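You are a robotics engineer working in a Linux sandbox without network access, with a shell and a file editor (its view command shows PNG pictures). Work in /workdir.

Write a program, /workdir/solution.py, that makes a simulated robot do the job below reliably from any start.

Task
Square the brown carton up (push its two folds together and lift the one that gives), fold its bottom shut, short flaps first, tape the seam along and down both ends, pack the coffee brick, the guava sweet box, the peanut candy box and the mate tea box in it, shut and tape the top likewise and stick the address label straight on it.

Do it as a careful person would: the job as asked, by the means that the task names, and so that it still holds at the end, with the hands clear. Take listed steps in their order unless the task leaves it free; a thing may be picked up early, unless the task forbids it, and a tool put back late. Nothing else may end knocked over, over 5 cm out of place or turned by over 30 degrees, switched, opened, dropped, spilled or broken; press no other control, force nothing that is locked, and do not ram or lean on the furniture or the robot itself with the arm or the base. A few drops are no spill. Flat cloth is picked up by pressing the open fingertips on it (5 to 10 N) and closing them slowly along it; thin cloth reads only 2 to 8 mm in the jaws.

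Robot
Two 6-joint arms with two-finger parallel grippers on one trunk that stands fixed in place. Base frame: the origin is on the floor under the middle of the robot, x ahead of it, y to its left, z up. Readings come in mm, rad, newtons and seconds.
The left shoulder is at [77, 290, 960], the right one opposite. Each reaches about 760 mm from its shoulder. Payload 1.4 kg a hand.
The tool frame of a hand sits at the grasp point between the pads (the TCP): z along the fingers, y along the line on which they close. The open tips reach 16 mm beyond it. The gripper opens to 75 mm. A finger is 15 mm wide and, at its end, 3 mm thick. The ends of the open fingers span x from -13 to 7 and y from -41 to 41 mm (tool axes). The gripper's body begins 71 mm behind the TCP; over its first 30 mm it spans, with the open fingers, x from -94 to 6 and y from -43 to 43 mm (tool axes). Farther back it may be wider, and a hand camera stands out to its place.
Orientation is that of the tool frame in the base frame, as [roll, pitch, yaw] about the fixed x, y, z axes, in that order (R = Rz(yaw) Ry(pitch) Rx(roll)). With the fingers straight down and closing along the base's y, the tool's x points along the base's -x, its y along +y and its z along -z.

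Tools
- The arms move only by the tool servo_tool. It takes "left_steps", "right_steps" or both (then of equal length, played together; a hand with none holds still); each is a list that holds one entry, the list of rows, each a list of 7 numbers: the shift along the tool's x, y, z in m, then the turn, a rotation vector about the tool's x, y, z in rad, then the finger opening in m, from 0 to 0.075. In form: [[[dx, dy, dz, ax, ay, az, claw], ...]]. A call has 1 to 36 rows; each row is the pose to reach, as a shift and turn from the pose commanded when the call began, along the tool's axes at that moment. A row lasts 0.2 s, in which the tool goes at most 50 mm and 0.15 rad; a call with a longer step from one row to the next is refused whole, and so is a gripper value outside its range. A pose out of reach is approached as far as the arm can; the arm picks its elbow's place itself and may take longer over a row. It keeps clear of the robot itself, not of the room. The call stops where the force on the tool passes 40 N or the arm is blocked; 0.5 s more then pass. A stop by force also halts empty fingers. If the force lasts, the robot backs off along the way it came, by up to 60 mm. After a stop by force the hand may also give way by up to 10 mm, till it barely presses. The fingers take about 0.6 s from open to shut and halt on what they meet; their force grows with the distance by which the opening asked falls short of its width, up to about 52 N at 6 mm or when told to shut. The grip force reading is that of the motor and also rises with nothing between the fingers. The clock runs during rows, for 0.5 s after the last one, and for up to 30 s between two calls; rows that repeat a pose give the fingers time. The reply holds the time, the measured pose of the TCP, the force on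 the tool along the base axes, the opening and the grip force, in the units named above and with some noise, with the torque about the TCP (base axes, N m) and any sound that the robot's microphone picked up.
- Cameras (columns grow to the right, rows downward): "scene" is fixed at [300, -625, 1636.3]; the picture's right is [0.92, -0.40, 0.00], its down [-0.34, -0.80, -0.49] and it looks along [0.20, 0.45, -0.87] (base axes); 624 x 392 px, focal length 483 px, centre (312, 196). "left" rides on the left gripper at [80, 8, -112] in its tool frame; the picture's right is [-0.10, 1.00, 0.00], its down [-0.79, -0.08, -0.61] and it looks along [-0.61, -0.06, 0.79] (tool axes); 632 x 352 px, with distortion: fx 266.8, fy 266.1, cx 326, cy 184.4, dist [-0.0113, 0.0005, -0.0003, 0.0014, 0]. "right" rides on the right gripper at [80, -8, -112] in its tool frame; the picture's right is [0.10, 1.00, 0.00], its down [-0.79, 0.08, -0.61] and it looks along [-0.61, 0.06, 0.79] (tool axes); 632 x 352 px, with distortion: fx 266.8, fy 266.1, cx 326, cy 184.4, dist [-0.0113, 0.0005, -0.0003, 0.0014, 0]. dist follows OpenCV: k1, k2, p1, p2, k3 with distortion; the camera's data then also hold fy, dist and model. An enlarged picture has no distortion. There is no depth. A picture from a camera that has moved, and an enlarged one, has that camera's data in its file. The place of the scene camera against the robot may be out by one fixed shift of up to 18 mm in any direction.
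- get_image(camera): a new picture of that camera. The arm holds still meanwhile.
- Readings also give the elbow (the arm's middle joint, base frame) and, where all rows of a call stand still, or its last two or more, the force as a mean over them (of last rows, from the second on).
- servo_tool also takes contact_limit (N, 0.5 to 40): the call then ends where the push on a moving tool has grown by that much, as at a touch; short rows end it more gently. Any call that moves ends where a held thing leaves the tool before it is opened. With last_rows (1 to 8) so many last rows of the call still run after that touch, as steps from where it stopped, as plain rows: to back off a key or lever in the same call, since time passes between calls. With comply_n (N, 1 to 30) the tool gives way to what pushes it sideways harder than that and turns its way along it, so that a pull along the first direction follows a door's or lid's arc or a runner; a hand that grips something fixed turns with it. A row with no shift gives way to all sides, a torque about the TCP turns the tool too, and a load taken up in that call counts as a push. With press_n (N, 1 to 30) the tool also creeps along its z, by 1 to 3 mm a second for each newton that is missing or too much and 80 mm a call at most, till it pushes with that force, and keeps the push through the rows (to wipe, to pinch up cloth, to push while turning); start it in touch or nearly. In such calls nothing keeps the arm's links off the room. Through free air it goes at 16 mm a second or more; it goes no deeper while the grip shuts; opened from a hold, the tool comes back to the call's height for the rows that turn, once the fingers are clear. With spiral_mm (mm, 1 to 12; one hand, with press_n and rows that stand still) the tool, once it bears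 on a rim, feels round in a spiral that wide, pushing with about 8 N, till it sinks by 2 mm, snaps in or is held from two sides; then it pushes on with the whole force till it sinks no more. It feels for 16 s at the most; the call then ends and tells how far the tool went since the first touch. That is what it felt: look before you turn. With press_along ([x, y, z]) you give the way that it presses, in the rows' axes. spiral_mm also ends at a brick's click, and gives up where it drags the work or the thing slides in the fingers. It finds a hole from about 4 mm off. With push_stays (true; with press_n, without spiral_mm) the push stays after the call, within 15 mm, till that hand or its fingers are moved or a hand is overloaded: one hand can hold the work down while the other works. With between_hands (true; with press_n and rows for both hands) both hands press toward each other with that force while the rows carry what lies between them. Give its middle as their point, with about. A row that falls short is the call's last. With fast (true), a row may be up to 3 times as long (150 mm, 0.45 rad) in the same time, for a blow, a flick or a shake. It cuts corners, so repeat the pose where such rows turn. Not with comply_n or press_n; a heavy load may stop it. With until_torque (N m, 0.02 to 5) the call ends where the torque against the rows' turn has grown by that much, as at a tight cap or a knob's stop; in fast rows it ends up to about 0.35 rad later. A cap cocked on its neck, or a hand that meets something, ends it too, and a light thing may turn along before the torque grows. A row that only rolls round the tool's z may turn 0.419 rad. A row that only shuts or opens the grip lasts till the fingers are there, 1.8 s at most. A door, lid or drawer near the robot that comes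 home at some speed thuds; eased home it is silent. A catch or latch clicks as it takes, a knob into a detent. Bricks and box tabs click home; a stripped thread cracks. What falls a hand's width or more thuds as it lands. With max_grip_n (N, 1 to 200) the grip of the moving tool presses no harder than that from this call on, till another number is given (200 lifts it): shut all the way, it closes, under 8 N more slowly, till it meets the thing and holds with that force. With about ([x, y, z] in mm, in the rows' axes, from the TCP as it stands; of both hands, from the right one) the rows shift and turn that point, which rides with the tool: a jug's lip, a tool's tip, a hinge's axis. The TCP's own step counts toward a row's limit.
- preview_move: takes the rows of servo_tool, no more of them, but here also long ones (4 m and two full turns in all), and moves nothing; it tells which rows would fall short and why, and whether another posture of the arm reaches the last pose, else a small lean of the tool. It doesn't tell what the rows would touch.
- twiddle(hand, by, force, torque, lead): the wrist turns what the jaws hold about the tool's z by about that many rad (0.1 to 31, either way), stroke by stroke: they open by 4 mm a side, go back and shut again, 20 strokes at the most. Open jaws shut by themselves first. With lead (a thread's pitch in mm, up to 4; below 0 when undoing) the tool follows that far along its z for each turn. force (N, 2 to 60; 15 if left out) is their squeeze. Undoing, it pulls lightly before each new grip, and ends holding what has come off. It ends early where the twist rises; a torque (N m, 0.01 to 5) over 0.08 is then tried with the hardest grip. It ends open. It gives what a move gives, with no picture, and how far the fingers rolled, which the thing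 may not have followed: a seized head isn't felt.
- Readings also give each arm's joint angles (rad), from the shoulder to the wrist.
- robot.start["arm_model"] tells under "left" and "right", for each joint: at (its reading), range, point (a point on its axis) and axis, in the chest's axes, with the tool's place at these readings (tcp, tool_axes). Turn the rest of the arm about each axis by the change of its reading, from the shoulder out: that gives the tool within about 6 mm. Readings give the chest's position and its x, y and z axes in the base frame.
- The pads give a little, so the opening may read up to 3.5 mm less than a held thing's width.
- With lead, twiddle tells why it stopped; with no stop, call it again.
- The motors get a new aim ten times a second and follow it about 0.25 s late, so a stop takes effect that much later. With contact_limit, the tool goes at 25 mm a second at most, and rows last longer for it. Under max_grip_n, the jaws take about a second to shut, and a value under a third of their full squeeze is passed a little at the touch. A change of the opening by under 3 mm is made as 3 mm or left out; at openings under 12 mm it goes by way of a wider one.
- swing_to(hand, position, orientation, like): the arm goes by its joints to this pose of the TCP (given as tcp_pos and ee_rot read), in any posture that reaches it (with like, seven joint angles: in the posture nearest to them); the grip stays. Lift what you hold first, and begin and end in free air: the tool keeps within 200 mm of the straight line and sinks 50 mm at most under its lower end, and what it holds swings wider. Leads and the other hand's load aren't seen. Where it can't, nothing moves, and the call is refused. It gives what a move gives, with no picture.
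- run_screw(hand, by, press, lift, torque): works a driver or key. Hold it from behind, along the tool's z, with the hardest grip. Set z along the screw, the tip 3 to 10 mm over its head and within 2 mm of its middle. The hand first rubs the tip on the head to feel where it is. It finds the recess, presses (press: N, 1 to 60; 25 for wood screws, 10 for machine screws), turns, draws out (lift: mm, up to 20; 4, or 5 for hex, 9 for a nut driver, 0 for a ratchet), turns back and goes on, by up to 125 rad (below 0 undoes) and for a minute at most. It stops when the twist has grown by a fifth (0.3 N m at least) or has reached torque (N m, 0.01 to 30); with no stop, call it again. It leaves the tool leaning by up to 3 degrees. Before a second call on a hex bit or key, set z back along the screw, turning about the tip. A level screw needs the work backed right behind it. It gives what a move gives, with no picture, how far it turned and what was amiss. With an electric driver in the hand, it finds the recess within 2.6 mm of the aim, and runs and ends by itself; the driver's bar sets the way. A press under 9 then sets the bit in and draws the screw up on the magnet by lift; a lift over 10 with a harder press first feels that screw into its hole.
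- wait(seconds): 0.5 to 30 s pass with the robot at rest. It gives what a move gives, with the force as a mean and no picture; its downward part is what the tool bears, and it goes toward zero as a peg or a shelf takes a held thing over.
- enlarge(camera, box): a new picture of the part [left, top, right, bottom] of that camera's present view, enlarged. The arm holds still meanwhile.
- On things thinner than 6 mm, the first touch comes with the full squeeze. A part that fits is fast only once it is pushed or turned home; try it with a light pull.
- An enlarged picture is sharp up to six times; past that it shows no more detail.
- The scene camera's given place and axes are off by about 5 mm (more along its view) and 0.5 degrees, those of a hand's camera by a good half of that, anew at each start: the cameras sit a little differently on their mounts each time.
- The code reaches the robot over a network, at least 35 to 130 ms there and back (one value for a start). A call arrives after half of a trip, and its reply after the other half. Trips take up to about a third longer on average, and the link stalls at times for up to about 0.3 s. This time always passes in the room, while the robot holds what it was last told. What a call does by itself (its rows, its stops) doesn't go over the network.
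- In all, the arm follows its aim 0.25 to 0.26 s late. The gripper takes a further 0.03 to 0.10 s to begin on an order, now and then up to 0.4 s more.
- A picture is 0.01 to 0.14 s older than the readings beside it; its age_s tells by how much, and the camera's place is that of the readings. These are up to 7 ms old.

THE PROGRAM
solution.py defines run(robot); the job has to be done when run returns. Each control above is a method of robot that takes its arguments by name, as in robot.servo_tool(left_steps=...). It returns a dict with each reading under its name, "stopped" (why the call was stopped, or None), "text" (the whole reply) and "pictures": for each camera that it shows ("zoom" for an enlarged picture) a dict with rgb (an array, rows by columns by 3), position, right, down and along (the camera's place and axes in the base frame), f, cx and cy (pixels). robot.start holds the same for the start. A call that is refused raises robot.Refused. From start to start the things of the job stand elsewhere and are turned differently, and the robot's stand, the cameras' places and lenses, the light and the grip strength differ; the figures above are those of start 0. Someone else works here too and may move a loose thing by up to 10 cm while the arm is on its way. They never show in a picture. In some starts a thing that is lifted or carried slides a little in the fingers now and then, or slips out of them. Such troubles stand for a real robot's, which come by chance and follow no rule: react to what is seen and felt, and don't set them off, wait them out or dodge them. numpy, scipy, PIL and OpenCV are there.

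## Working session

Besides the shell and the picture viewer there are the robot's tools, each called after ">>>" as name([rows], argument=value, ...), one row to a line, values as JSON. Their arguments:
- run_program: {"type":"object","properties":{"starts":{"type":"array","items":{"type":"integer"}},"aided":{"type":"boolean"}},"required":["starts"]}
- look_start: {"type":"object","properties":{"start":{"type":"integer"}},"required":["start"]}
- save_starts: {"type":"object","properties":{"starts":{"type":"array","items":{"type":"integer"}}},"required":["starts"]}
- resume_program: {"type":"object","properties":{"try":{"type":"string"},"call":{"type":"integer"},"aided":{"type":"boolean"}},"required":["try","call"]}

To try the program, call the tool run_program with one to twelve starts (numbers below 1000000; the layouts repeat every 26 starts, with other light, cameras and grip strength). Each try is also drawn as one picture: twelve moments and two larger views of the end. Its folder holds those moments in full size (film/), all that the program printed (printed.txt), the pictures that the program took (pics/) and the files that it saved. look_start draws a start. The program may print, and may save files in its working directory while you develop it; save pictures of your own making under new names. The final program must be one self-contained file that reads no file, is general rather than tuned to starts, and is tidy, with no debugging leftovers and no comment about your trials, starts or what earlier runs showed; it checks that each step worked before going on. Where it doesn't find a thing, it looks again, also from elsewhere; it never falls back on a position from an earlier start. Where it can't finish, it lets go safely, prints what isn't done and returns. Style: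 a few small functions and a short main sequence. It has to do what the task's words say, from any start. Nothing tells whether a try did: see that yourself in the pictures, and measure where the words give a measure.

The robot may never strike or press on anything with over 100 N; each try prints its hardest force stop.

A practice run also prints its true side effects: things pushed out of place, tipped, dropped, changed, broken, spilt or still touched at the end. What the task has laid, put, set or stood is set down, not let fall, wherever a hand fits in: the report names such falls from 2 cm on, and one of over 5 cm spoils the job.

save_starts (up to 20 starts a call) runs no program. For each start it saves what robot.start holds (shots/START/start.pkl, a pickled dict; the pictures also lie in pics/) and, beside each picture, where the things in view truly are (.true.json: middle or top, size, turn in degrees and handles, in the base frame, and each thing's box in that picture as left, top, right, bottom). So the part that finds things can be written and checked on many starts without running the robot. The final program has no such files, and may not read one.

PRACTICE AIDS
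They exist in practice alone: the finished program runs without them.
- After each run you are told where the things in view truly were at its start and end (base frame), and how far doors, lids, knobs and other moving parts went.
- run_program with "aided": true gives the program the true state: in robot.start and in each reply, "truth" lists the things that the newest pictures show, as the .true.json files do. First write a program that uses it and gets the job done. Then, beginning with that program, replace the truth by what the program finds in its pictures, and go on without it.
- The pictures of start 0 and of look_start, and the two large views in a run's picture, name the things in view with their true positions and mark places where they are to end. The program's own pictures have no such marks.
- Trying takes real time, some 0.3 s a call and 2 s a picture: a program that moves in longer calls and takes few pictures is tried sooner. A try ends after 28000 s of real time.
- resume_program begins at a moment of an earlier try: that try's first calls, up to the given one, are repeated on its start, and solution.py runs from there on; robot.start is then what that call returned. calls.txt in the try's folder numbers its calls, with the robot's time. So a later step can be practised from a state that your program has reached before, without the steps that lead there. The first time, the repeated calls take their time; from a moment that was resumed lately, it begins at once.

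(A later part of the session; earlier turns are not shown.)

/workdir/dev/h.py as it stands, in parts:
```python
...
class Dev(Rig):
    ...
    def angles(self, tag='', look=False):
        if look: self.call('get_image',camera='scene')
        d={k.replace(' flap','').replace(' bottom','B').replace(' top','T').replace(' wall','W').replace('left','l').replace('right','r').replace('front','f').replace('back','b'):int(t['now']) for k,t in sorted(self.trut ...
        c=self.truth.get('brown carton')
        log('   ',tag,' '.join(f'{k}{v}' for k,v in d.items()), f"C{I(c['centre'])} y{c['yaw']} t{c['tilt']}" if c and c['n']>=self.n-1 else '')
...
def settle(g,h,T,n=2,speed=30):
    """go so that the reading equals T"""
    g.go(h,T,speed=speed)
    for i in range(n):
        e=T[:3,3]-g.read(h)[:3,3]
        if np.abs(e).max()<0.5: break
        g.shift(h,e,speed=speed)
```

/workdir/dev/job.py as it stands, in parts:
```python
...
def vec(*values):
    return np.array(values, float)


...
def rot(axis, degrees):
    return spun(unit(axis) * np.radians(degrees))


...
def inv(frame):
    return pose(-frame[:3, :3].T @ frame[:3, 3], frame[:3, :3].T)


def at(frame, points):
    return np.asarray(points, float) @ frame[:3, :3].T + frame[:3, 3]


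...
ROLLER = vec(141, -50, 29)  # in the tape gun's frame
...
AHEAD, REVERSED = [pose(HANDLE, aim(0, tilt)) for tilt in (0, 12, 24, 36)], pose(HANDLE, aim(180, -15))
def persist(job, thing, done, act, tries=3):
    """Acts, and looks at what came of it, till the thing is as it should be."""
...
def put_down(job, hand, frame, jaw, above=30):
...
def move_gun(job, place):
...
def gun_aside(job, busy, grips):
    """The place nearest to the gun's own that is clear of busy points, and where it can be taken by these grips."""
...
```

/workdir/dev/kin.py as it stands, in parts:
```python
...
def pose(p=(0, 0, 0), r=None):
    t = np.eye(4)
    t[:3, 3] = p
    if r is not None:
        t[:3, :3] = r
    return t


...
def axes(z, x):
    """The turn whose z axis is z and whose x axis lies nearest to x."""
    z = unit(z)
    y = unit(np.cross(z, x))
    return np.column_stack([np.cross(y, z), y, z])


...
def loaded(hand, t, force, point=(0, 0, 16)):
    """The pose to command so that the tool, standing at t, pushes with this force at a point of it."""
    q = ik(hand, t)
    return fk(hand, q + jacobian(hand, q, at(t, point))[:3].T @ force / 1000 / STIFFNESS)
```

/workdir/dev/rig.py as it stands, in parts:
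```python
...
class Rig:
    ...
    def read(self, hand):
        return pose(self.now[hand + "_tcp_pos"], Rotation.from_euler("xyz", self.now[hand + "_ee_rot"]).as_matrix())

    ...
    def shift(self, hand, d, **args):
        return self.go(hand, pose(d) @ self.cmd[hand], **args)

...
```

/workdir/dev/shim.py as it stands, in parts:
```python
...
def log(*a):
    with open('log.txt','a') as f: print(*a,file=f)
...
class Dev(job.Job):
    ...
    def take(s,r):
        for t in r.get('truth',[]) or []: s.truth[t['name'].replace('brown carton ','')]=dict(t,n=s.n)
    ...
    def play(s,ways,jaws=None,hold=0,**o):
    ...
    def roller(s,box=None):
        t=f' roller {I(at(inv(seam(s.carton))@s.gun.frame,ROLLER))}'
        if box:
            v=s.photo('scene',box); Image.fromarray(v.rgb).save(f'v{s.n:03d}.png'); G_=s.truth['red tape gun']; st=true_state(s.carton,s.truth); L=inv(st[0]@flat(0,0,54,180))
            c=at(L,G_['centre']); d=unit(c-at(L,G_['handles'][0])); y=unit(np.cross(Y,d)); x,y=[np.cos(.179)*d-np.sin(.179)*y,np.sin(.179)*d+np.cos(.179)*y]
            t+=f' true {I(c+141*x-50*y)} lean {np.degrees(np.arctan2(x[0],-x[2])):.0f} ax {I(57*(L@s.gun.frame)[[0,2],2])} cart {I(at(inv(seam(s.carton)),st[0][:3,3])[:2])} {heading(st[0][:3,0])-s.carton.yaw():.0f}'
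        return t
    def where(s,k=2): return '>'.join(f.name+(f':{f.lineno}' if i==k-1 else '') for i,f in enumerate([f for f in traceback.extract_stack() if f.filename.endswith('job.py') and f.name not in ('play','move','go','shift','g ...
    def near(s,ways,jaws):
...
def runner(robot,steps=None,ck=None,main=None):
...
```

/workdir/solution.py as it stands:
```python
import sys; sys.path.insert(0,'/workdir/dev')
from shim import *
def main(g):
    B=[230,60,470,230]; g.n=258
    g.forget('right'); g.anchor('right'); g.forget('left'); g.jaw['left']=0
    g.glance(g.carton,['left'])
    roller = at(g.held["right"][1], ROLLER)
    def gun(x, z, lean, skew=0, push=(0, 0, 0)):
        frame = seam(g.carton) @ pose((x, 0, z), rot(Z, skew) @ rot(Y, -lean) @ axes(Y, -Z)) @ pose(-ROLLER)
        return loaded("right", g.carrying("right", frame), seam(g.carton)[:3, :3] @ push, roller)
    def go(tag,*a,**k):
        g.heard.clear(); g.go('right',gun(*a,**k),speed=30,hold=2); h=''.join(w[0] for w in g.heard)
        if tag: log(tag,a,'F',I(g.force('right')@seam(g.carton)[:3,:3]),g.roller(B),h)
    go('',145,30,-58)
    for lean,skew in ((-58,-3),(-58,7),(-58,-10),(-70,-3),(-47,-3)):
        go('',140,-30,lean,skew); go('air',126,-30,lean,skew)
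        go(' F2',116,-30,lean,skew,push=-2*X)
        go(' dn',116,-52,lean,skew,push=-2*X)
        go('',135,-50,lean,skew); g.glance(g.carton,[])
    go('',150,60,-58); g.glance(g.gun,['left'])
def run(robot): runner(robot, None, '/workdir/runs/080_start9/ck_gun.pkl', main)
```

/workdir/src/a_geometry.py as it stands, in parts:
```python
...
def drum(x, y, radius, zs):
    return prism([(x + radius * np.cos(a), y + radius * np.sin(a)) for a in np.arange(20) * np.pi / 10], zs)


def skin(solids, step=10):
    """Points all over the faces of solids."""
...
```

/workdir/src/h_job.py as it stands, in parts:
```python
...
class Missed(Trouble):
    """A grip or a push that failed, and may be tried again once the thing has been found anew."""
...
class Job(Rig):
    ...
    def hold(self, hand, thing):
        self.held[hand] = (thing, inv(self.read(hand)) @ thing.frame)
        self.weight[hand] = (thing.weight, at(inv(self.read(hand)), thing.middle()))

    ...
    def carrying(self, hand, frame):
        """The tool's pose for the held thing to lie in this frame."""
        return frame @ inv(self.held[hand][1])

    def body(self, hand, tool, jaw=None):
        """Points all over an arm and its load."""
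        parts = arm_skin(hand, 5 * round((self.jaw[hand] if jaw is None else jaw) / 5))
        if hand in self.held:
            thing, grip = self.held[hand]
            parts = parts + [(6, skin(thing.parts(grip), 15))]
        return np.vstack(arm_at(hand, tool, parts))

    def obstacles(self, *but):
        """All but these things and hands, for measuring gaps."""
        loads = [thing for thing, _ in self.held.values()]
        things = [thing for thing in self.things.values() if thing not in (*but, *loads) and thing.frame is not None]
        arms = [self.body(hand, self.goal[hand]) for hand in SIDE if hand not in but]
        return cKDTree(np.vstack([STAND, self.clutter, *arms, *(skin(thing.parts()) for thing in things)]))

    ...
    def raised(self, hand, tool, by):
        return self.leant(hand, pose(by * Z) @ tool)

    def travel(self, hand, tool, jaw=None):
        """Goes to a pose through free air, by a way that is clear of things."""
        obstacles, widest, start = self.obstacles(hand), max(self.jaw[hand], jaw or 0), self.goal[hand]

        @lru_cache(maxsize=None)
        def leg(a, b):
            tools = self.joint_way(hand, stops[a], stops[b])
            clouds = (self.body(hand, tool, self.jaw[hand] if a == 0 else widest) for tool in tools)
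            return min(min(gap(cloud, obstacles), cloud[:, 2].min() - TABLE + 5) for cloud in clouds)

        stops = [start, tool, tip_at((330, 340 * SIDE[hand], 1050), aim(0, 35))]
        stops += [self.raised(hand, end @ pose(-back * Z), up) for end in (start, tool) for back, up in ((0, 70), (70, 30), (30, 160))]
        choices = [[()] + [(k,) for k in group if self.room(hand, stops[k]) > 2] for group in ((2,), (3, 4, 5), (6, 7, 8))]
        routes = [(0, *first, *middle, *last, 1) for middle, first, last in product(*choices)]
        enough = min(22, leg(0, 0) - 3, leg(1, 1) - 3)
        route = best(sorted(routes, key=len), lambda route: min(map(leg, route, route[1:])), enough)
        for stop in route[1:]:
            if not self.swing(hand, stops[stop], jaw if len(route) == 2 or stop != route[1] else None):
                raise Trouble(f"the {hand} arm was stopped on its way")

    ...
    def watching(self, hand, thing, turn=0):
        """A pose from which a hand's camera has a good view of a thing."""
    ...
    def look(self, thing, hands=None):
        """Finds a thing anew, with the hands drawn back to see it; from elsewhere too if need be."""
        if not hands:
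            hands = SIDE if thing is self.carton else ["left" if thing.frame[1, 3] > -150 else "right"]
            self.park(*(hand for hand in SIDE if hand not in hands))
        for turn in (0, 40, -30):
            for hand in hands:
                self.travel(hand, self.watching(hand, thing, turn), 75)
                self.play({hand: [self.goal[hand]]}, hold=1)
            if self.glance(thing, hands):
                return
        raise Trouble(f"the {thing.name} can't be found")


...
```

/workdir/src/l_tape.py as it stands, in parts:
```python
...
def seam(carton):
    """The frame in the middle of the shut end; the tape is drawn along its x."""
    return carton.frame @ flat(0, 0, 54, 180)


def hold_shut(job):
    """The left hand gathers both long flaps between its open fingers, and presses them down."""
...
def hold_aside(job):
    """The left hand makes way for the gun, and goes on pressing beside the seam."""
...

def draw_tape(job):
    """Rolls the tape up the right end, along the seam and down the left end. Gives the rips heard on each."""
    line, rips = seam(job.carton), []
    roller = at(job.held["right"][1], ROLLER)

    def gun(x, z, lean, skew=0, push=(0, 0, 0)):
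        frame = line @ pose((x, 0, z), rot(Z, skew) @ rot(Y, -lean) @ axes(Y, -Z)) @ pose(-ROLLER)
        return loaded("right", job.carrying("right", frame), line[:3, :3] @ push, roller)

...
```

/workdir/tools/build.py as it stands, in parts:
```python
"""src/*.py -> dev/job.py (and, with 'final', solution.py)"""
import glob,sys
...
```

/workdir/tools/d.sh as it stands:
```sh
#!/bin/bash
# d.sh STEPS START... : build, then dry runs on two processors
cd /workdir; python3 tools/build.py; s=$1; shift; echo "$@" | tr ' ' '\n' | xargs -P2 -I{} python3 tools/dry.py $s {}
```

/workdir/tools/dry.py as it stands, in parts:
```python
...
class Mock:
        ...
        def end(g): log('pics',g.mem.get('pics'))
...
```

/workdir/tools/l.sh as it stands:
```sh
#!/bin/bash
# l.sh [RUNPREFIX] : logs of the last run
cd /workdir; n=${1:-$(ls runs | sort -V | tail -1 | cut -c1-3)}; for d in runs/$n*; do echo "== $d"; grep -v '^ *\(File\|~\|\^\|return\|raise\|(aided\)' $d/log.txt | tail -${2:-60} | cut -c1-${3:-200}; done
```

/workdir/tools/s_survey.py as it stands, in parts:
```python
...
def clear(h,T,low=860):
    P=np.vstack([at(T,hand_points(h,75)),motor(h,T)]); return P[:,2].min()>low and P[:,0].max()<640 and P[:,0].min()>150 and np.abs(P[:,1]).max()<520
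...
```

>>> resume_program(try="081_start9", call=258, aided=true)

```text
start 9: the program ran to its end; ended at 498 s after 52 calls; force stops 0; side effects: wj carton back bottom is still touched; wj gun is still touched; picture: runs/083_start9/film.png
truly, at the start (base frame, mm): brown carton middle [460.0, -200.0, 742.0], turned -90.0 degrees; coffee brick middle [460.0, -15.0, 764.0], turned 89.0 degrees; brown carton inside top [415.0, -200.0, 818.0], turned -90.0 degrees; guava sweet box middle [466.0, 85.0, 761.0], turned 84.0 degrees; peanut candy box middle [375.0, -11.0, 763.0], turned 86.0 degrees; mate tea box middle [380.0, 89.0, 764.0], turned 90.0 degrees; address label middle [572.0, 50.0, 815.0], turned -90.0 degrees; brown carton left bottom flap middle [375.0, -175.0, 748.0], turned to 0.0 degrees (shut 90.0, open 0.0); brown carton front bottom flap middle [371.0, -200.0, 742.0], turned to 0.0 degrees (shut 90.0, open 0.0); brown carton left wall middle [460.0, -175.0, 748.0], turned to 2.0 degrees (shut 90.0, open 0.0); brown carton back bottom flap middle [371.0, -350.0, 751.0], turned to 0.0 degrees (shut 90.0, open 0.0); brown carton back wall middle [460.0, -350.0, 751.0], turned to 178.0 degrees (shut 90.0, open 0.0); brown carton left top flap middle [545.0, -175.0, 748.0], turned to 0.0 degrees (shut 90.0, open 0.0); brown carton front top flap middle [549.0, -200.0, 742.0], turned to 0.0 degrees (shut 90.0, open 0.0); brown carton back top flap middle [549.0, -350.0, 751.0], turned to 0.0 degrees (shut 90.0, open 0.0); pantry tray middle [420.0, 37.0, 746.0], turned 87.0 degrees
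truly, at the end (base frame, mm): brown carton middle [356.0, -264.0, 866.0], turned -46.0 degrees; coffee brick middle [460.0, -15.0, 764.0], turned 89.0 degrees; brown carton inside top [412.0, -210.0, 911.0], turned -46.0 degrees; guava sweet box middle [466.0, 85.0, 761.0], turned 84.0 degrees; mate tea box middle [380.0, 89.0, 764.0], turned 90.0 degrees; address label middle [572.0, 50.0, 815.0], turned -90.0 degrees; brown carton back bottom flap middle [444.0, -188.0, 917.0], turned to 90.3 degrees (shut 90.0, open 0.0); brown carton back wall middle [471.0, -162.0, 866.0], turned to 92.6 degrees (shut 90.0, open 0.0); red tape gun middle [247.0, -41.0, 1092.0], turned -45.0 degrees; brown carton left bottom flap middle [368.0, -168.0, 913.0], turned to 90.0 degrees (shut 90.0, open 0.0); brown carton right bottom flap middle [459.0, -257.0, 913.0], turned to 90.0 degrees (shut 90.0, open 0.0); brown carton front bottom flap middle [384.0, -237.0, 917.0], turned to 90.2 degrees (shut 90.0, open 0.0); brown carton left wall middle [343.0, -139.0, 866.0], turned to 87.4 degrees (shut 90.0, open 0.0); brown carton right wall middle [485.0, -286.0, 866.0], turned to 87.4 degrees (shut 90.0, open 0.0); brown carton back top flap middle [473.0, -160.0, 778.0], turned to -3.8 degrees (shut 90.0, open 0.0); brown carton left top flap middle [343.0, -139.0, 781.0], turned to -0.0 degrees (shut 90.0, open 0.0)
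truly, parts that move: brown carton left bottom flap turns from 90 (shut) to 0 (open) degrees: 0 at the start, 0 to 90 on the way, 90 at the end; brown carton front bottom flap turns from 90 (shut) to 0 (open) degrees: 0 at the start, 0 to 90.3 on the way, 90.2 at the end; brown carton left wall turns from 90 (shut) to 0 (open) degrees: 2 at the start, 2 to 87.4 on the way, 87.4 at the end; brown carton back bottom flap turns from 90 (shut) to 0 (open) degrees: 0 at the start, 0 to 90.3 on the way, 90.3 at the end; brown carton back wall turns from 90 (shut) to 0 (open) degrees: 178 at the start, 92.6 to 178 on the way, 92.6 at the end; brown carton left top flap turns from 90 (shut) to 0 (open) degrees: 0 at the start, 0 to 0 on the way, -0 at the end; brown carton front top flap turns from 90 (shut) to 0 (open) degrees: 0 at the start, 0 to 0 on the way, 0 at the end; brown carton back top flap turns from 90 (shut) to 0 (open) degrees: 0 at the start, -3.8 to 0 on the way, -3.8 at the end
```

```bash
cd /workdir; tools/l.sh
```

```text
== runs/083_start9
[261 t=439] L19  carton (414,-212,866) y-46 t0 n90 r90 f90 l90 c87 | was (426,-221,866)
air (126, -30, -58, -3) F (2,-1,-4)  roller (129,-3,-30) true (125,-3,-35) lean -58 ax (3,-1) cart (0,0) 0 
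 F2 (116, -30, -58, -3) F (6,0,-3)  roller (119,-2,-30) true (116,-4,-34) lean -58 ax (2,0) cart (0,0) 0 sr
 dn (116, -52, -58, -3) F (3,1,-2)  roller (120,-4,-53) true (116,-5,-58) lean -58 ax (2,0) cart (0,0) 0 
[271 t=452] L20  carton (414,-212,866) y-46 t0 n90 r90 f90 l90 c87 | was (414,-212,866)
air (126, -30, -58, 7) F (1,-1,-4)  roller (129,-2,-29) true (125,-8,-33) lean -58 ax (-7,-1) cart (0,0) 0 
 F2 (116, -30, -58, 7) F (6,0,-4)  roller (122,-5,-30) true (120,-12,-34) lean -57 ax (-8,0) cart (0,0) 0 
 dn (116, -52, -58, 7) F (2,0,-2)  roller (122,-6,-52) true (121,-12,-58) lean -57 ax (-8,0) cart (0,0) 0 
[280 t=462] L21  carton (414,-212,866) y-46 t0 n90 r90 f90 l90 c87 | was (414,-212,866)
air (126, -30, -58, -10) F (2,-1,-4)  roller (129,-4,-32) true (126,0,-36) lean -57 ax (10,0) cart (0,0) 0 
 F2 (116, -30, -58, -10) F (5,-1,-5)  roller (121,-5,-31) true (119,-3,-36) lean -57 ax (9,-1) cart (0,0) 0 
 dn (116, -52, -58, -10) F (4,0,-2)  roller (121,-6,-53) true (119,-3,-58) lean -57 ax (9,0) cart (0,0) 0 
[289 t=472] L22  carton (414,-212,866) y-46 t0 n90 r90 f90 l90 c87 | was (414,-212,866)
air (126, -30, -70, -3) F (2,-1,-5)  roller (129,-2,-30) true (125,-3,-34) lean -69 ax (3,0) cart (-1,1) 0 
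 F2 (116, -30, -70, -3) F (4,-1,-5)  roller (119,-2,-30) true (116,-3,-34) lean -69 ax (3,-1) cart (-1,1) 0 
 dn (116, -52, -70, -3) F (3,0,-2)  roller (119,-2,-53) true (116,-5,-57) lean -70 ax (2,0) cart (-1,1) 0 
[298 t=481] L23  carton (414,-213,866) y-46 t0 n90 r90 f90 l90 c87 | was (414,-212,866)
air (126, -30, -47, -3) F (1,-1,-3)  roller (130,-3,-29) true (128,-2,-35) lean -46 ax (3,-1) cart (0,0) 0 
 F2 (116, -30, -47, -3) F (5,-1,-2)  roller (119,-2,-28) true (116,-3,-33) lean -47 ax (3,0) cart (0,0) 0 
 dn (116, -52, -47, -3) F (3,1,-2)  roller (119,-3,-51) true (117,-1,-56) lean -47 ax (3,0) cart (0,0) 0 
[307 t=493] L24  carton (414,-213,866) y-46 t0 n90 r90 f90 l90 c87 | was (414,-213,866)
[310 t=498] L25  tape (247,-41,1063) y-45 t0 | was (266,-17,1098)
real 106 s, sim 498 s, 310 calls
```

```bash
cd /workdir; python3 - <<'E'
s=open('solution.py').read()
a=s.index("    for lean,skew in"); b=s.index("def run(")
s=s[:a]+'''    for rel,f,z in ((0,4,-22),(3,4,-22),(6,4,-22),(10,4,-22),(-4,4,-22),(-8,4,-22),(0,3,-22),(6,7,-22),(0,5,-17),(0,5,-13),(0,5,-9)):
        go('',128,z,-58,rel-3)
        go('',116,z,-58,rel-3,push=-f*X); h=''.join(w[0] for w in g.heard); r=g.roller()
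        go(f'{rel} {f}{r} {h}:',116,-68,-58,rel-3,push=-f*X)
        go('',130,-66,-58,rel-3)
'''+s[b:]
s=s.replace("log(tag,a,'F'","log(tag,'F'")
open('solution.py','w').write(s)
E
```

```text
(no output)
```

>>> resume_program(try="081_start9", call=258, aided=true)

```text
start 9: the program ran to its end; ended at 545 s after 59 calls; force stops 0; side effects: wj carton back bottom is still touched; wj gun is still touched; picture: runs/084_start9/film.png
truly, at the start (base frame, mm): brown carton middle [460.0, -200.0, 742.0], turned -90.0 degrees; coffee brick middle [460.0, -15.0, 764.0], turned 89.0 degrees; brown carton inside top [415.0, -200.0, 818.0], turned -90.0 degrees; guava sweet box middle [466.0, 85.0, 761.0], turned 84.0 degrees; peanut candy box middle [375.0, -11.0, 763.0], turned 86.0 degrees; mate tea box middle [380.0, 89.0, 764.0], turned 90.0 degrees; address label middle [572.0, 50.0, 815.0], turned -90.0 degrees; brown carton left bottom flap middle [375.0, -175.0, 748.0], turned to 0.0 degrees (shut 90.0, open 0.0); brown carton front bottom flap middle [371.0, -200.0, 742.0], turned to 0.0 degrees (shut 90.0, open 0.0); brown carton left wall middle [460.0, -175.0, 748.0], turned to 2.0 degrees (shut 90.0, open 0.0); brown carton back bottom flap middle [371.0, -350.0, 751.0], turned to 0.0 degrees (shut 90.0, open 0.0); brown carton back wall middle [460.0, -350.0, 751.0], turned to 178.0 degrees (shut 90.0, open 0.0); brown carton left top flap middle [545.0, -175.0, 748.0], turned to 0.0 degrees (shut 90.0, open 0.0); brown carton front top flap middle [549.0, -200.0, 742.0], turned to 0.0 degrees (shut 90.0, open 0.0); brown carton back top flap middle [549.0, -350.0, 751.0], turned to 0.0 degrees (shut 90.0, open 0.0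); pantry tray middle [420.0, 37.0, 746.0], turned 87.0 degrees
truly, at the end (base frame, mm): coffee brick middle [460.0, -15.0, 764.0], turned 89.0 degrees; brown carton inside top [421.0, -219.0, 911.0], turned -41.0 degrees; guava sweet box middle [466.0, 85.0, 761.0], turned 84.0 degrees; mate tea box middle [380.0, 89.0, 764.0], turned 90.0 degrees; address label middle [572.0, 50.0, 815.0], turned -90.0 degrees; brown carton back bottom flap middle [451.0, -194.0, 917.0], turned to 90.3 degrees (shut 90.0, open 0.0); brown carton back wall middle [476.0, -166.0, 866.0], turned to 92.5 degrees (shut 90.0, open 0.0); red tape gun middle [240.0, -54.0, 978.0], turned -79.0 degrees; brown carton left bottom flap middle [374.0, -180.0, 913.0], turned to 90.0 degrees (shut 90.0, open 0.0); brown carton right bottom flap middle [472.0, -262.0, 913.0], turned to 90.0 degrees (shut 90.0, open 0.0); brown carton front bottom flap middle [395.0, -248.0, 917.0], turned to 90.1 degrees (shut 90.0, open 0.0); brown carton left wall middle [347.0, -154.0, 866.0], turned to 87.5 degrees (shut 90.0, open 0.0); brown carton right wall middle [500.0, -288.0, 866.0], turned to 87.5 degrees (shut 90.0, open 0.0); brown carton back top flap middle [477.0, -164.0, 778.0], turned to -2.7 degrees (shut 90.0, open 0.0); brown carton left top flap middle [347.0, -154.0, 782.0], turned to -0.0 degrees (shut 90.0, open 0.0); pantry tray middle [420.0, 37.0, 746.0], turned 87.0 degrees
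truly, parts that move: brown carton left bottom flap turns from 90 (shut) to 0 (open) degrees: 0 at the start, 0 to 90 on the way, 90 at the end; brown carton front bottom flap turns from 90 (shut) to 0 (open) degrees: 0 at the start, 0 to 90.3 on the way, 90.1 at the end; brown carton left wall turns from 90 (shut) to 0 (open) degrees: 2 at the start, 2 to 87.5 on the way, 87.5 at the end; brown carton back bottom flap turns from 90 (shut) to 0 (open) degrees: 0 at the start, 0 to 90.3 on the way, 90.3 at the end; brown carton back wall turns from 90 (shut) to 0 (open) degrees: 178 at the start, 92.5 to 178 on the way, 92.5 at the end; brown carton left top flap turns from 90 (shut) to 0 (open) degrees: 0 at the start, 0 to 0 on the way, -0 at the end; brown carton front top flap turns from 90 (shut) to 0 (open) degrees: 0 at the start, 0 to 0 on the way, 0 at the end; brown carton back top flap turns from 90 (shut) to 0 (open) degrees: 0 at the start, -3.8 to 0 on the way, -2.7 at the end
```

```bash
cd /workdir; tools/l.sh
```

```text
== runs/084_start9
[261 t=439] L19  carton (414,-212,866) y-46 t0 n90 r90 f90 l90 c87 | was (426,-221,866)
0 4 roller (115,2,-21) sr: F (5,0,-1)  roller (115,0,-65) true (116,-2,-67) lean -58 ax (3,-1) cart (0,0) 0 r
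3 4 roller (115,4,-19) r: F (6,1,-1)  roller (115,1,-64) true (116,1,-66) lean -58 ax (1,-1) cart (-1,0) 0 r
6 4 roller (114,2,-18) r: F (5,1,-2)  roller (115,0,-65) true (117,-1,-68) lean -58 ax (-1,-1) cart (-1,0) 1 r
10 4 roller (115,2,-20) r: F (5,1,-1)  roller (115,1,-65) true (119,-2,-69) lean -57 ax (-5,-1) cart (-1,0) 1 r
-4 4 roller (114,5,-19) r: F (6,2,-2)  roller (115,1,-64) true (118,4,-67) lean -58 ax (9,0) cart (-1,0) 1 r
-8 4 roller (116,3,-21) r: F (6,1,-1)  roller (116,1,-64) true (120,5,-67) lean -57 ax (13,-1) cart (-1,0) 1 r
0 3 roller (113,2,-18) r: F (3,1,-2)  roller (113,-1,-64) true (117,1,-68) lean -59 ax (4,0) cart (-1,0) 1 
6 7 roller (105,8,-16) r: F (8,1,0)  roller (105,6,-60) true (116,3,-63) lean -60 ax (2,0) cart (-9,-2) 3 r
0 5 roller (107,9,-10) r: F (6,1,-2)  roller (108,6,-62) true (120,6,-65) lean -59 ax (7,0) cart (-9,-2) 3 r
0 5 roller (105,9,-6) r: F (15,1,12)  roller (102,-15,-19) true (117,5,-10) lean -69 ax (4,0) cart (-12,-2) 4 
0 5 roller (95,16,5) : F (5,-1,5)  roller (80,13,-24) true (124,77,-11) lean -72 ax (9,3) cart (-13,0) 5 s
real 202 s, sim 545 s, 317 calls
```

```bash
cd /workdir
python3 - <<'E'
s=open('src/l_tape.py').read()
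a=s.index('def draw_tape'); 
s=s[:a]+'''def gun_at(job, x, z, lean, push=(0, 0, 0)):
    """The right hand's pose for the roller to lie at a place by the seam, and to push there."""
    line = seam(job.carton)
    frame = line @ pose((x, 0, z), rot(Y, -lean) @ axes(Y, -Z)) @ pose(-ROLLER)
    return loaded("right", job.carrying("right", frame), line[:3, :3] @ push, at(job.held["right"][1], ROLLER))


def hover(job, *places):
    job.go("right", [gun_at(job, *place) for place in places], speed=60, spin=30, hold=1)
    job.settle("right", at(job.held["right"][1], ROLLER))


def roll(job, push, *places):
    """Rolls through some places. Gives the number of rips with which tape came off the roll."""
    job.heard.clear()
    job.go("right", [gun_at(job, *place, push) for place in places], speed=30, spin=25, hold=1)
    return job.heard.count("rip")


def roll_on_end(job, x, heights, lean):
    """Feels where an end of the carton stands, and rolls along it; harder if the tape doesn't take."""
    inward, rips = -np.sign(x) * X, 0
    for force in (5, 6.5, 8):
        hover(job, (x * 1.2, heights[0], lean))
        for _ in range(2):
            roll(job, 3.5 * inward, (x, heights[0], lean))
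            job.carton.frame = job.carton.frame @ pose((x - at(inv(seam(job.carton)) @ job.gun.frame, ROLLER)[0]) * X)
        roll(job, force * inward, (x, heights[0], lean))
        rips = roll(job, force * inward, (x, heights[1], lean))
        job.go("right", gun_at(job, x * 1.1, heights[1], lean), speed=60)
        if rips:
            break
    return rips


def draw_tape(job):
    """Rolls the tape up the right end, along the seam and down the left end. Tells for each whether it took."""
    job.travel("right", gun_at(job, -165, 10, 12))
    right = roll_on_end(job, -116, (-50, -5), 12)
    hover(job, (-124, 25, 5), (-95, 25, 0))
    top = roll(job, vec(2, 0, -8), (-95, 12.5, 0), (-30, 12.5, 0))
    hold_aside(job)
    top += roll(job, vec(1, 0, -8), (10, 12.5, -7), (45, 12.5, -16), (75, 12.5, -26), (101, 12.5, -35))
    job.go("right", [gun_at(job, 104, 26, -40), gun_at(job, 132, 20, -54)], speed=60)
    left = roll_on_end(job, 116, (-21, -60), -56)
    job.go("right", [gun_at(job, 140, -60, -54), gun_at(job, 150, 50, -40)], speed=60)
    job.go("left", job.raised("left", job.read("left") @ pose(-40 * Z), 30))
    return np.greater((right, top, left), (0, 6, 0))


def tape(job):
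    carton, gun, taped = job.carton, job.gun, np.zeros(3, bool)

    def shut():
        return min(carton.angles["near"], carton.angles["far"]) > 82

    def act():
        hold_shut(job)
        job.look(carton, ["right"])
        if not shut():
            raise Missed("the long flaps didn't shut")
        park = gun.frame
        take(job, "right", gun, REVERSED, 60, 21)
        job.shift("right", 60 * Z, speed=100)
        taped[draw_tape(job)] = True
        job.travel("left", job.watching("left", carton), 75)
        put_down(job, "right", park, 60)

    move_gun(job, gun_aside(job, [skin([drum(*carton.frame[:2, 3], 250, (740, 760))])], [AHEAD, [REVERSED]]))
    persist(job, carton, lambda: shut() and taped.all(), act)
'''
open('src/l_tape.py','w').write(s)
s=open('src/h_job.py').read()
s=s.replace("arms = [self.body(hand, self.goal[hand]) for","arms = [self.body(hand, self.read(hand)) for")
s=s.replace("stop != route[1] else None):","stop != route[1] else None, hold=2 * (stop == 1)):")
s=s.replace("                self.play({hand: [self.goal[hand]]}, hold=1)\n","")
open('src/h_job.py','w').write(s)
s=open('dev/shim.py').read()
s=s.replace("'roll','hover')","'roll','hover','gun_at')")
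open('dev/shim.py','w').write(s)
E
tools/d.sh 0-9 3 6
cat > solution.py <<'E'
import sys; sys.path.insert(0,'/workdir/dev')
from shim import *
def run(robot): runner(robot, range(0,10))
E
```

```text
== 6 parkT:722 L carton 1 | fold_flapsT:fold_flaps R carton 4 | fold_long_flap:1096 L 3 j4 | stick_label:1414 L feeder 4 | dab:1407 hands 2 | pics 95 | real 63 s, sim 841 s, 361 calls
== 3 fold_flapsT:fold_flaps R carton 4 | fold_long_flap:1096 L 2 j4 | tape:tape R 2 j3 | stick_label:1414 L feeder 4 | dab:1407 hands 2 | pics 107 | real 68 s, sim 911 s, 393 calls
```

>>> run_program(starts=[3,5,6,10], aided=true)

```text
start 3: the program ran to its end; ended at 260 s after 140 calls; force stops 0; side effects: none; picture: runs/085_start3/film.png
truly, at the start (base frame, mm): brown carton middle [510.0, -150.0, 742.0], turned -90.0 degrees; coffee brick middle [400.0, 189.0, 764.0], turned -79.0 degrees; brown carton inside top [465.0, -150.0, 818.0], turned -90.0 degrees; guava sweet box middle [417.0, 90.0, 761.0], turned -84.0 degrees; peanut candy box middle [485.0, 203.0, 763.0], turned -82.0 degrees; mate tea box middle [502.0, 105.0, 764.0], turned -78.0 degrees; address label middle [622.0, 100.0, 815.0], turned -90.0 degrees; pantry tray middle [451.0, 147.0, 746.0], turned -81.0 degrees; brown carton left bottom flap middle [425.0, -125.0, 748.0], turned to 0.0 degrees (shut 90.0, open 0.0); brown carton front bottom flap middle [421.0, -150.0, 742.0], turned to 0.0 degrees (shut 90.0, open 0.0); brown carton back bottom flap middle [421.0, -300.0, 751.0], turned to 0.0 degrees (shut 90.0, open 0.0); brown carton right bottom flap middle [425.0, -325.0, 744.0], turned to -0.0 degrees (shut 90.0, open 0.0); brown carton left wall middle [510.0, -125.0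, 748.0], turned to 2.0 degrees (shut 90.0, open 0.0); brown carton back wall middle [510.0, -300.0, 751.0], turned to 178.0 degrees (shut 90.0, open 0.0); label feeder middle [655.0, 100.0, 777.0], turned -90.0 degrees; brown carton right wall middle [510.0, -325.0, 744.0], turned to 2.0 degrees (shut 90.0, open 0.0)
truly, at the end (base frame, mm): brown carton middle [448.0, -165.0, 742.0], turned -101.0 degrees; coffee brick middle [400.0, 190.0, 764.0], turned -78.0 degrees; brown carton inside top [405.0, -156.0, 818.0], turned -101.0 degrees; guava sweet box middle [417.0, 92.0, 761.0], turned -83.0 degrees; peanut candy box middle [485.0, 204.0, 763.0], turned -81.0 degrees; mate tea box middle [508.0, 110.0, 764.0], turned -87.0 degrees; address label middle [622.0, 99.0, 815.0], turned -90.0 degrees; brown carton back bottom flap middle [337.0, -269.0, 830.0], turned to 0.2 degrees (shut 90.0, open 0.0); brown carton back wall middle [424.0, -287.0, 830.0], turned to 145.8 degrees (shut 90.0, open 0.0); brown carton right bottom flap middle [334.0, -308.0, 785.0], turned to 0.7 degrees (shut 90.0, open 0.0); brown carton back top flap middle [511.0, -304.0, 830.0], turned to 0.0 degrees (shut 90.0, open 0.0); brown carton right wall middle [417.0, -325.0, 784.0], turned to 34.2 degrees (shut 90.0, open 0.0); brown carton left bottom flap middle [372.0, -110.0, 787.0], turned to 0.2 degrees (shut 90.0, open 0.0); brown carton left wall middle [456.0, -127.0, 787.0], turned to 34.2 degrees (shut 90.0, open 0.0); brown carton right top flap middle [500.0, -341.0, 785.0], turned to 0.5 degrees (shut 90.0, open 0.0); brown carton left top flap middle [539.0, -143.0, 787.0], turned to 0.9 degrees (shut 90.0, open 0.0)
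truly, parts that move: brown carton left bottom flap turns from 90 (shut) to 0 (open) degrees: 0 at the start, 0 to 0.2 on the way, 0.2 at the end; brown carton front bottom flap turns from 90 (shut) to 0 (open) degrees: 0 at the start, 0 to 1.3 on the way, 1 at the end; brown carton back bottom flap turns from 90 (shut) to 0 (open) degrees: 0 at the start, 0 to 0.2 on the way, 0.2 at the end; brown carton right bottom flap turns from 90 (shut) to 0 (open) degrees: -0 at the start, -0 to 0.8 on the way, 0.7 at the end; brown carton left wall turns from 90 (shut) to 0 (open) degrees: 2 at the start, 2 to 96.1 on the way, 34.2 at the end; brown carton back wall turns from 90 (shut) to 0 (open) degrees: 178 at the start, 83.9 to 178 on the way, 145.8 at the end; brown carton right wall turns from 90 (shut) to 0 (open) degrees: 2 at the start, 2 to 96.1 on the way, 34.2 at the end; brown carton left top flap turns from 90 (shut) to 0 (open) degrees: 0 at the start, -0.9 to 2.1 on the way, 0.9 at the end

start 5: the program ran to its end; ended at 1187 s after 579 calls; force stops 0; side effects: wj peanut was dropped, not set down; picture: runs/085_start5/film.png
truly, at the start (base frame, mm): coffee brick middle [322.0, 60.0, 764.0], turned -88.0 degrees; brown carton inside top [383.0, -222.0, 818.0], turned -88.0 degrees; guava sweet box middle [322.0, -40.0, 761.0], turned -93.0 degrees; peanut candy box middle [408.0, 60.0, 763.0], turned -91.0 degrees; mate tea box middle [408.0, -40.0, 764.0], turned -87.0 degrees; address label middle [522.0, 0.0, 815.0], turned -90.0 degrees; brown carton left bottom flap middle [342.0, -198.0, 748.0], turned to 0.0 degrees (shut 90.0, open 0.0); brown carton front bottom flap middle [339.0, -224.0, 742.0], turned to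 0.0 degrees (shut 90.0, open 0.0); brown carton left wall middle [427.0, -195.0, 748.0], turned to 2.0 degrees (shut 90.0, open 0.0); brown carton back bottom flap middle [344.0, -373.0, 751.0], turned to 0.0 degrees (shut 90.0, open 0.0); brown carton back wall middle [433.0, -370.0, 751.0], turned to 178.0 degrees (shut 90.0, open 0.0); brown carton left top flap middle [512.0, -192.0, 748.0], turned to 0.0 degrees (shut 90.0, open 0.0); brown carton front top flap middle [516.0, -217.0, 742.0], turned to 0.0 degrees (shut 90.0, open 0.0); brown carton right bottom flap middle [349.0, -398.0, 744.0], turned to -0.0 degrees (shut 90.0, open 0.0); brown carton right wall middle [434.0, -396.0, 744.0], turned to 2.0 degrees (shut 90.0, open 0.0); brown carton back top flap middle [522.0, -367.0, 751.0], turned to 0.0 degrees (shut 90.0, open 0.0)
truly, at the end (base frame, mm): brown carton middle [481.0, -188.0, 792.0], turned -44.0 degrees; address label middle [408.0, -261.0, 845.0], turned -134.0 degrees; red tape gun middle [450.0, -597.0, 769.0], turned 0.0 degrees; brown carton back wall middle [374.0, -298.0, 792.0], turned to 90.2 degrees (shut 90.0, open 0.0); brown carton back top flap middle [401.0, -271.0, 843.0], turned to 90.3 degrees (shut 90.0, open 0.0); brown carton right top flap middle [473.0, -287.0, 839.0], turned to 90.0 degrees (shut 90.0, open 0.0); brown carton right wall middle [500.0, -314.0, 792.0], turned to 89.8 degrees (shut 90.0, open 0.0)
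truly, parts that move: brown carton left bottom flap turns from 90 (shut) to 0 (open) degrees: 0 at the start, 0 to 125.7 on the way, 89.7 at the end; brown carton front bottom flap turns from 90 (shut) to 0 (open) degrees: 0 at the start, -2.2 to 90.3 on the way, 90 at the end; brown carton left wall turns from 90 (shut) to 0 (open) degrees: 2 at the start, 2 to 135 on the way, 89.8 at the end; brown carton back bottom flap turns from 90 (shut) to 0 (open) degrees: 0 at the start, -12.1 to 90.3 on the way, 90 at the end; brown carton back wall turns from 90 (shut) to 0 (open) degrees: 178 at the start, 45 to 178 on the way, 90.2 at the end; brown carton left top flap turns from 90 (shut) to 0 (open) degrees: 0 at the start, 0 to 100.8 on the way, 90 at the end; brown carton front top flap turns from 90 (shut) to 0 (open) degrees: 0 at the start, -12.1 to 90.3 on the way, 90.2 at the end; brown carton right bottom flap turns from 90 (shut) to 0 (open) degrees: -0 at the start, -0.2 to 132.8 on the way, 89.7 at the end
Once more, as the peanut candy box slipped out of the fingers.
Once more, as the peanut candy box slipped out of the fingers.
Once more, as the peanut candy box slipped out of the fingers.

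start 6: the program ran to its end; ended at 657 s after 317 calls; force stops 0; side effects: none; picture: runs/085_start6/film.png
truly, at the start (base frame, mm): brown carton middle [410.0, -250.0, 742.0], turned -90.0 degrees; coffee brick middle [404.0, 14.0, 764.0], turned 99.0 degrees; brown carton inside top [365.0, -250.0, 818.0], turned -90.0 degrees; guava sweet box middle [391.0, 113.0, 761.0], turned 94.0 degrees; peanut candy box middle [319.0, 3.0, 763.0], turned 96.0 degrees; mate tea box middle [306.0, 102.0, 764.0], turned 100.0 degrees; address label middle [522.0, 0.0, 815.0], turned -90.0 degrees; brown carton left bottom flap middle [325.0, -225.0, 748.0], turned to 0.0 degrees (shut 90.0, open 0.0); brown carton front bottom flap middle [321.0, -250.0, 742.0], turned to 0.0 degrees (shut 90.0, open 0.0); brown carton left wall middle [410.0, -225.0, 748.0], turned to 2.0 degrees (shut 90.0, open 0.0); brown carton back bottom flap middle [321.0, -400.0, 751.0], turned to 0.0 degrees (shut 90.0, open 0.0); brown carton left top flap middle [495.0, -225.0, 748.0], turned to 0.0 degrees (shut 90.0, open 0.0); brown carton back wall middle [410.0, -400.0, 751.0], turned to 178.0 degrees (shut 90.0, open 0.0); brown carton front top flap middle [499.0, -250.0, 742.0], turned to 0.0 degrees (shut 90.0, open 0.0); brown carton back top flap middle [499.0, -400.0, 751.0], turned to 0.0 degrees (shut 90.0, open 0.0); pantry tray middle [355.0, 58.0, 746.0], turned 97.0 degrees
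truly, at the end (base frame, mm): brown carton middle [402.0, -212.0, 866.0], turned -56.0 degrees; coffee brick middle [404.0, 14.0, 764.0], turned 99.0 degrees; brown carton inside top [466.0, -169.0, 911.0], turned -56.0 degrees; guava sweet box middle [391.0, 113.0, 761.0], turned 94.0 degrees; peanut candy box middle [319.0, 3.0, 763.0], turned 96.0 degrees; mate tea box middle [306.0, 102.0, 764.0], turned 100.0 degrees; address label middle [522.0, 0.0, 815.0], turned -90.0 degrees; red tape gun middle [433.0, -607.0, 769.0], turned 45.0 degrees
truly, parts that move: brown carton left bottom flap turns from 90 (shut) to 0 (open) degrees: 0 at the start, 0 to 124.1 on the way, 90 at the end; brown carton front bottom flap turns from 90 (shut) to 0 (open) degrees: 0 at the start, -1.8 to 90.3 on the way, 90.3 at the end; brown carton left wall turns from 90 (shut) to 0 (open) degrees: 2 at the start, 2 to 135 on the way, 88.8 at the end; brown carton back bottom flap turns from 90 (shut) to 0 (open) degrees: 0 at the start, -11.7 to 90.3 on the way, 90.3 at the end; brown carton left top flap turns from 90 (shut) to 0 (open) degrees: 0 at the start, 0 to 2.8 on the way, 1.2 at the end; brown carton back wall turns from 90 (shut) to 0 (open) degrees: 178 at the start, 45 to 178 on the way, 91.2 at the end; brown carton front top flap turns from 90 (shut) to 0 (open) degrees: 0 at the start, -0.8 to 3.7 on the way, -0 at the end; brown carton back top flap turns from 90 (shut) to 0 (open) degrees: 0 at the start, -4.4 to 3.3 on the way, 1.4 at the end
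Once more, as the tape gun is no longer where it was.

start 10: the program ran to its end; ended at 127 s after 93 calls; force stops 0; side effects: none; picture: runs/085_start10/film.png
truly, at the start (base frame, mm): brown carton middle [394.0, -170.0, 742.0], turned -98.0 degrees; coffee brick middle [339.0, 158.0, 764.0], turned -101.0 degrees; brown carton inside top [350.0, -164.0, 818.0], turned -98.0 degrees; guava sweet box middle [316.0, 60.0, 761.0], turned -106.0 degrees; peanut candy box middle [422.0, 139.0, 763.0], turned -104.0 degrees; mate tea box middle [400.0, 41.0, 764.0], turned -100.0 degrees; address label middle [526.0, 20.0, 815.0], turned -90.0 degrees; brown carton left bottom flap middle [314.0, -134.0, 748.0], turned to 0.0 degrees (shut 90.0, open 0.0); brown carton front bottom flap middle [306.0, -158.0, 742.0], turned to 0.0 degrees (shut 90.0, open 0.0); brown carton left wall middle [398.0, -146.0, 748.0], turned to 2.0 degrees (shut 90.0, open 0.0); brown carton back bottom flap middle [285.0, -306.0, 751.0], turned to 0.0 degrees (shut 90.0, open 0.0); brown carton back wall middle [373.0, -319.0, 751.0], turned to 178.0 degrees (shut 90.0, open 0.0); brown carton right bottom flap middle [286.0, -332.0, 744.0], turned to -0.0 degrees (shut 90.0, open 0.0); brown carton right wall middle [370.0, -344.0, 744.0], turned to 2.0 degrees (shut 90.0, open 0.0); brown carton left top flap middle [482.0, -158.0, 748.0], turned to 0.0 degrees (shut 90.0, open 0.0); brown carton front top flap middle [482.0, -183.0, 742.0], turned to 0.0 degrees (shut 90.0, open 0.0)
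truly, at the end (base frame, mm): brown carton middle [396.0, -176.0, 742.0], turned -95.0 degrees; coffee brick middle [339.0, 158.0, 764.0], turned -101.0 degrees; brown carton inside top [352.0, -172.0, 818.0], turned -95.0 degrees; guava sweet box middle [316.0, 60.0, 761.0], turned -106.0 degrees; peanut candy box middle [422.0, 139.0, 763.0], turned -104.0 degrees; mate tea box middle [400.0, 41.0, 764.0], turned -100.0 degrees; address label middle [526.0, 20.0, 815.0], turned -90.0 degrees; brown carton left bottom flap middle [314.0, -143.0, 748.0], turned to 0.0 degrees (shut 90.0, open 0.0); brown carton left wall middle [398.0, -151.0, 748.0], turned to 2.0 degrees (shut 90.0, open 0.0); brown carton front bottom flap middle [308.0, -168.0, 742.0], turned to 0.0 degrees (shut 90.0, open 0.0); brown carton back bottom flap middle [294.0, -317.0, 751.0], turned to 0.0 degrees (shut 90.0, open 0.0); brown carton right bottom flap middle [296.0, -342.0, 744.0], turned to -0.0 degrees (shut 90.0, open 0.0); brown carton back wall middle [383.0, -325.0, 751.0], turned to 178.0 degrees (shut 90.0, open 0.0); brown carton right wall middle [380.0, -350.0, 744.0], turned to 2.0 degrees (shut 90.0, open 0.0); brown carton left top flap middle [483.0, -158.0, 748.0], turned to 0.0 degrees (shut 90.0, open 0.0); pantry tray middle [369.0, 99.0, 746.0], turned -103.0 degrees
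truly, parts that move: brown carton left bottom flap turns from 90 (shut) to 0 (open) degrees: 0 at the start, 0 to 0 on the way, 0 at the end; brown carton front bottom flap turns from 90 (shut) to 0 (open) degrees: 0 at the start, 0 to 0 on the way, 0 at the end; brown carton left wall turns from 90 (shut) to 0 (open) degrees: 2 at the start, 2 to 2 on the way, 2 at the end; brown carton back bottom flap turns from 90 (shut) to 0 (open) degrees: 0 at the start, 0 to 0 on the way, 0 at the end; brown carton back wall turns from 90 (shut) to 0 (open) degrees: 178 at the start, 178 to 178 on the way, 178 at the end; brown carton right bottom flap turns from 90 (shut) to 0 (open) degrees: -0 at the start, -0 to -0 on the way, -0 at the end; brown carton right wall turns from 90 (shut) to 0 (open) degrees: 2 at the start, 2 to 2 on the way, 2 at the end; brown carton left top flap turns from 90 (shut) to 0 (open) degrees: 0 at the start, 0 to 0 on the way, 0 at the end
```

```bash
cd /workdir; for d in runs/085*; do echo == $d; grep -v '^\[' $d/log.txt | grep -v '^ *\(File\|~\|\^\|return\|raise\|(aided\)' | cut -c1-170 | tail -30; done
```

```text
== runs/085_start10
CK 0 call 4
Traceback (most recent call last):
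job.Trouble: the carton didn't come right in 6 tries

real 148 s, sim 126 s, 93 calls
== runs/085_start3
CK 0 call 4
  # 64 open_up>park:722 heard: thud
  # 109 open_up>park:722 heard: thud
Traceback (most recent call last):
job.Trouble: the carton didn't come right in 4 tries

real 313 s, sim 260 s, 140 calls
== runs/085_start5
CK 0 call 4
CK 1 call 55
CK 2 call 146
CK 3 call 205
CK 4 call 234
  # 283 put_in>take_box:1313 stopped in row 3 (right hand): the held thing left the tool; the commanded pose is now the measured one
PRINT Once more, as the peanut candy box slipped out of the fingers.
  # 300 put_in>take_box:1313 stopped in row 3 (right hand): the held thing left the tool; the commanded pose is now the measured one
PRINT Once more, as the peanut candy box slipped out of the fingers.
  # 319 pack>put_in:1354 stopped in row 5 (right hand): the held thing left the tool; the commanded pose is now the measured one
PRINT Once more, as the peanut candy box slipped out of the fingers.
CK 5 call 344
CK 6 call 385
CK 7 call 528
CK 8 call 562
CK 9 call 579
real 1599 s, sim 1187 s, 579 calls
== runs/085_start6
CK 0 call 4
CK 1 call 58
  # 128 fold_flaps>fold_long_flap:1093 the right forearm leant on something, up to 9 N
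CK 2 call 150
!! reach tape>draw_tape:1252 right -7 joint 3 row 4 / 5
!! reach draw_tape>roll_on_end:1238 right -7 joint 3 row 2 / 4
!! reach draw_tape>roll_on_end:1244 right -7 joint 3 row 3 / 4
!! reach tape>draw_tape:1254 right -5 joint 3 row 0 / 8
PRINT Once more, as the tape gun is no longer where it was.
  # 317 recover>park:722 left hand out of reach, approached as far as the arm can: row 16 (row 16: joint 4 at its end (1 is at the shoulder); short by 21.0 mm and 0.052 r
    recover(job, miss, thing)
    job.look(miss.thing)
    self.park(*(hand for hand in SIDE if hand not in hands))
    self.travel(hand, parked(hand), 75)
job.Trouble: the left arm was stopped on its way

real 876 s, sim 656 s, 317 calls
```

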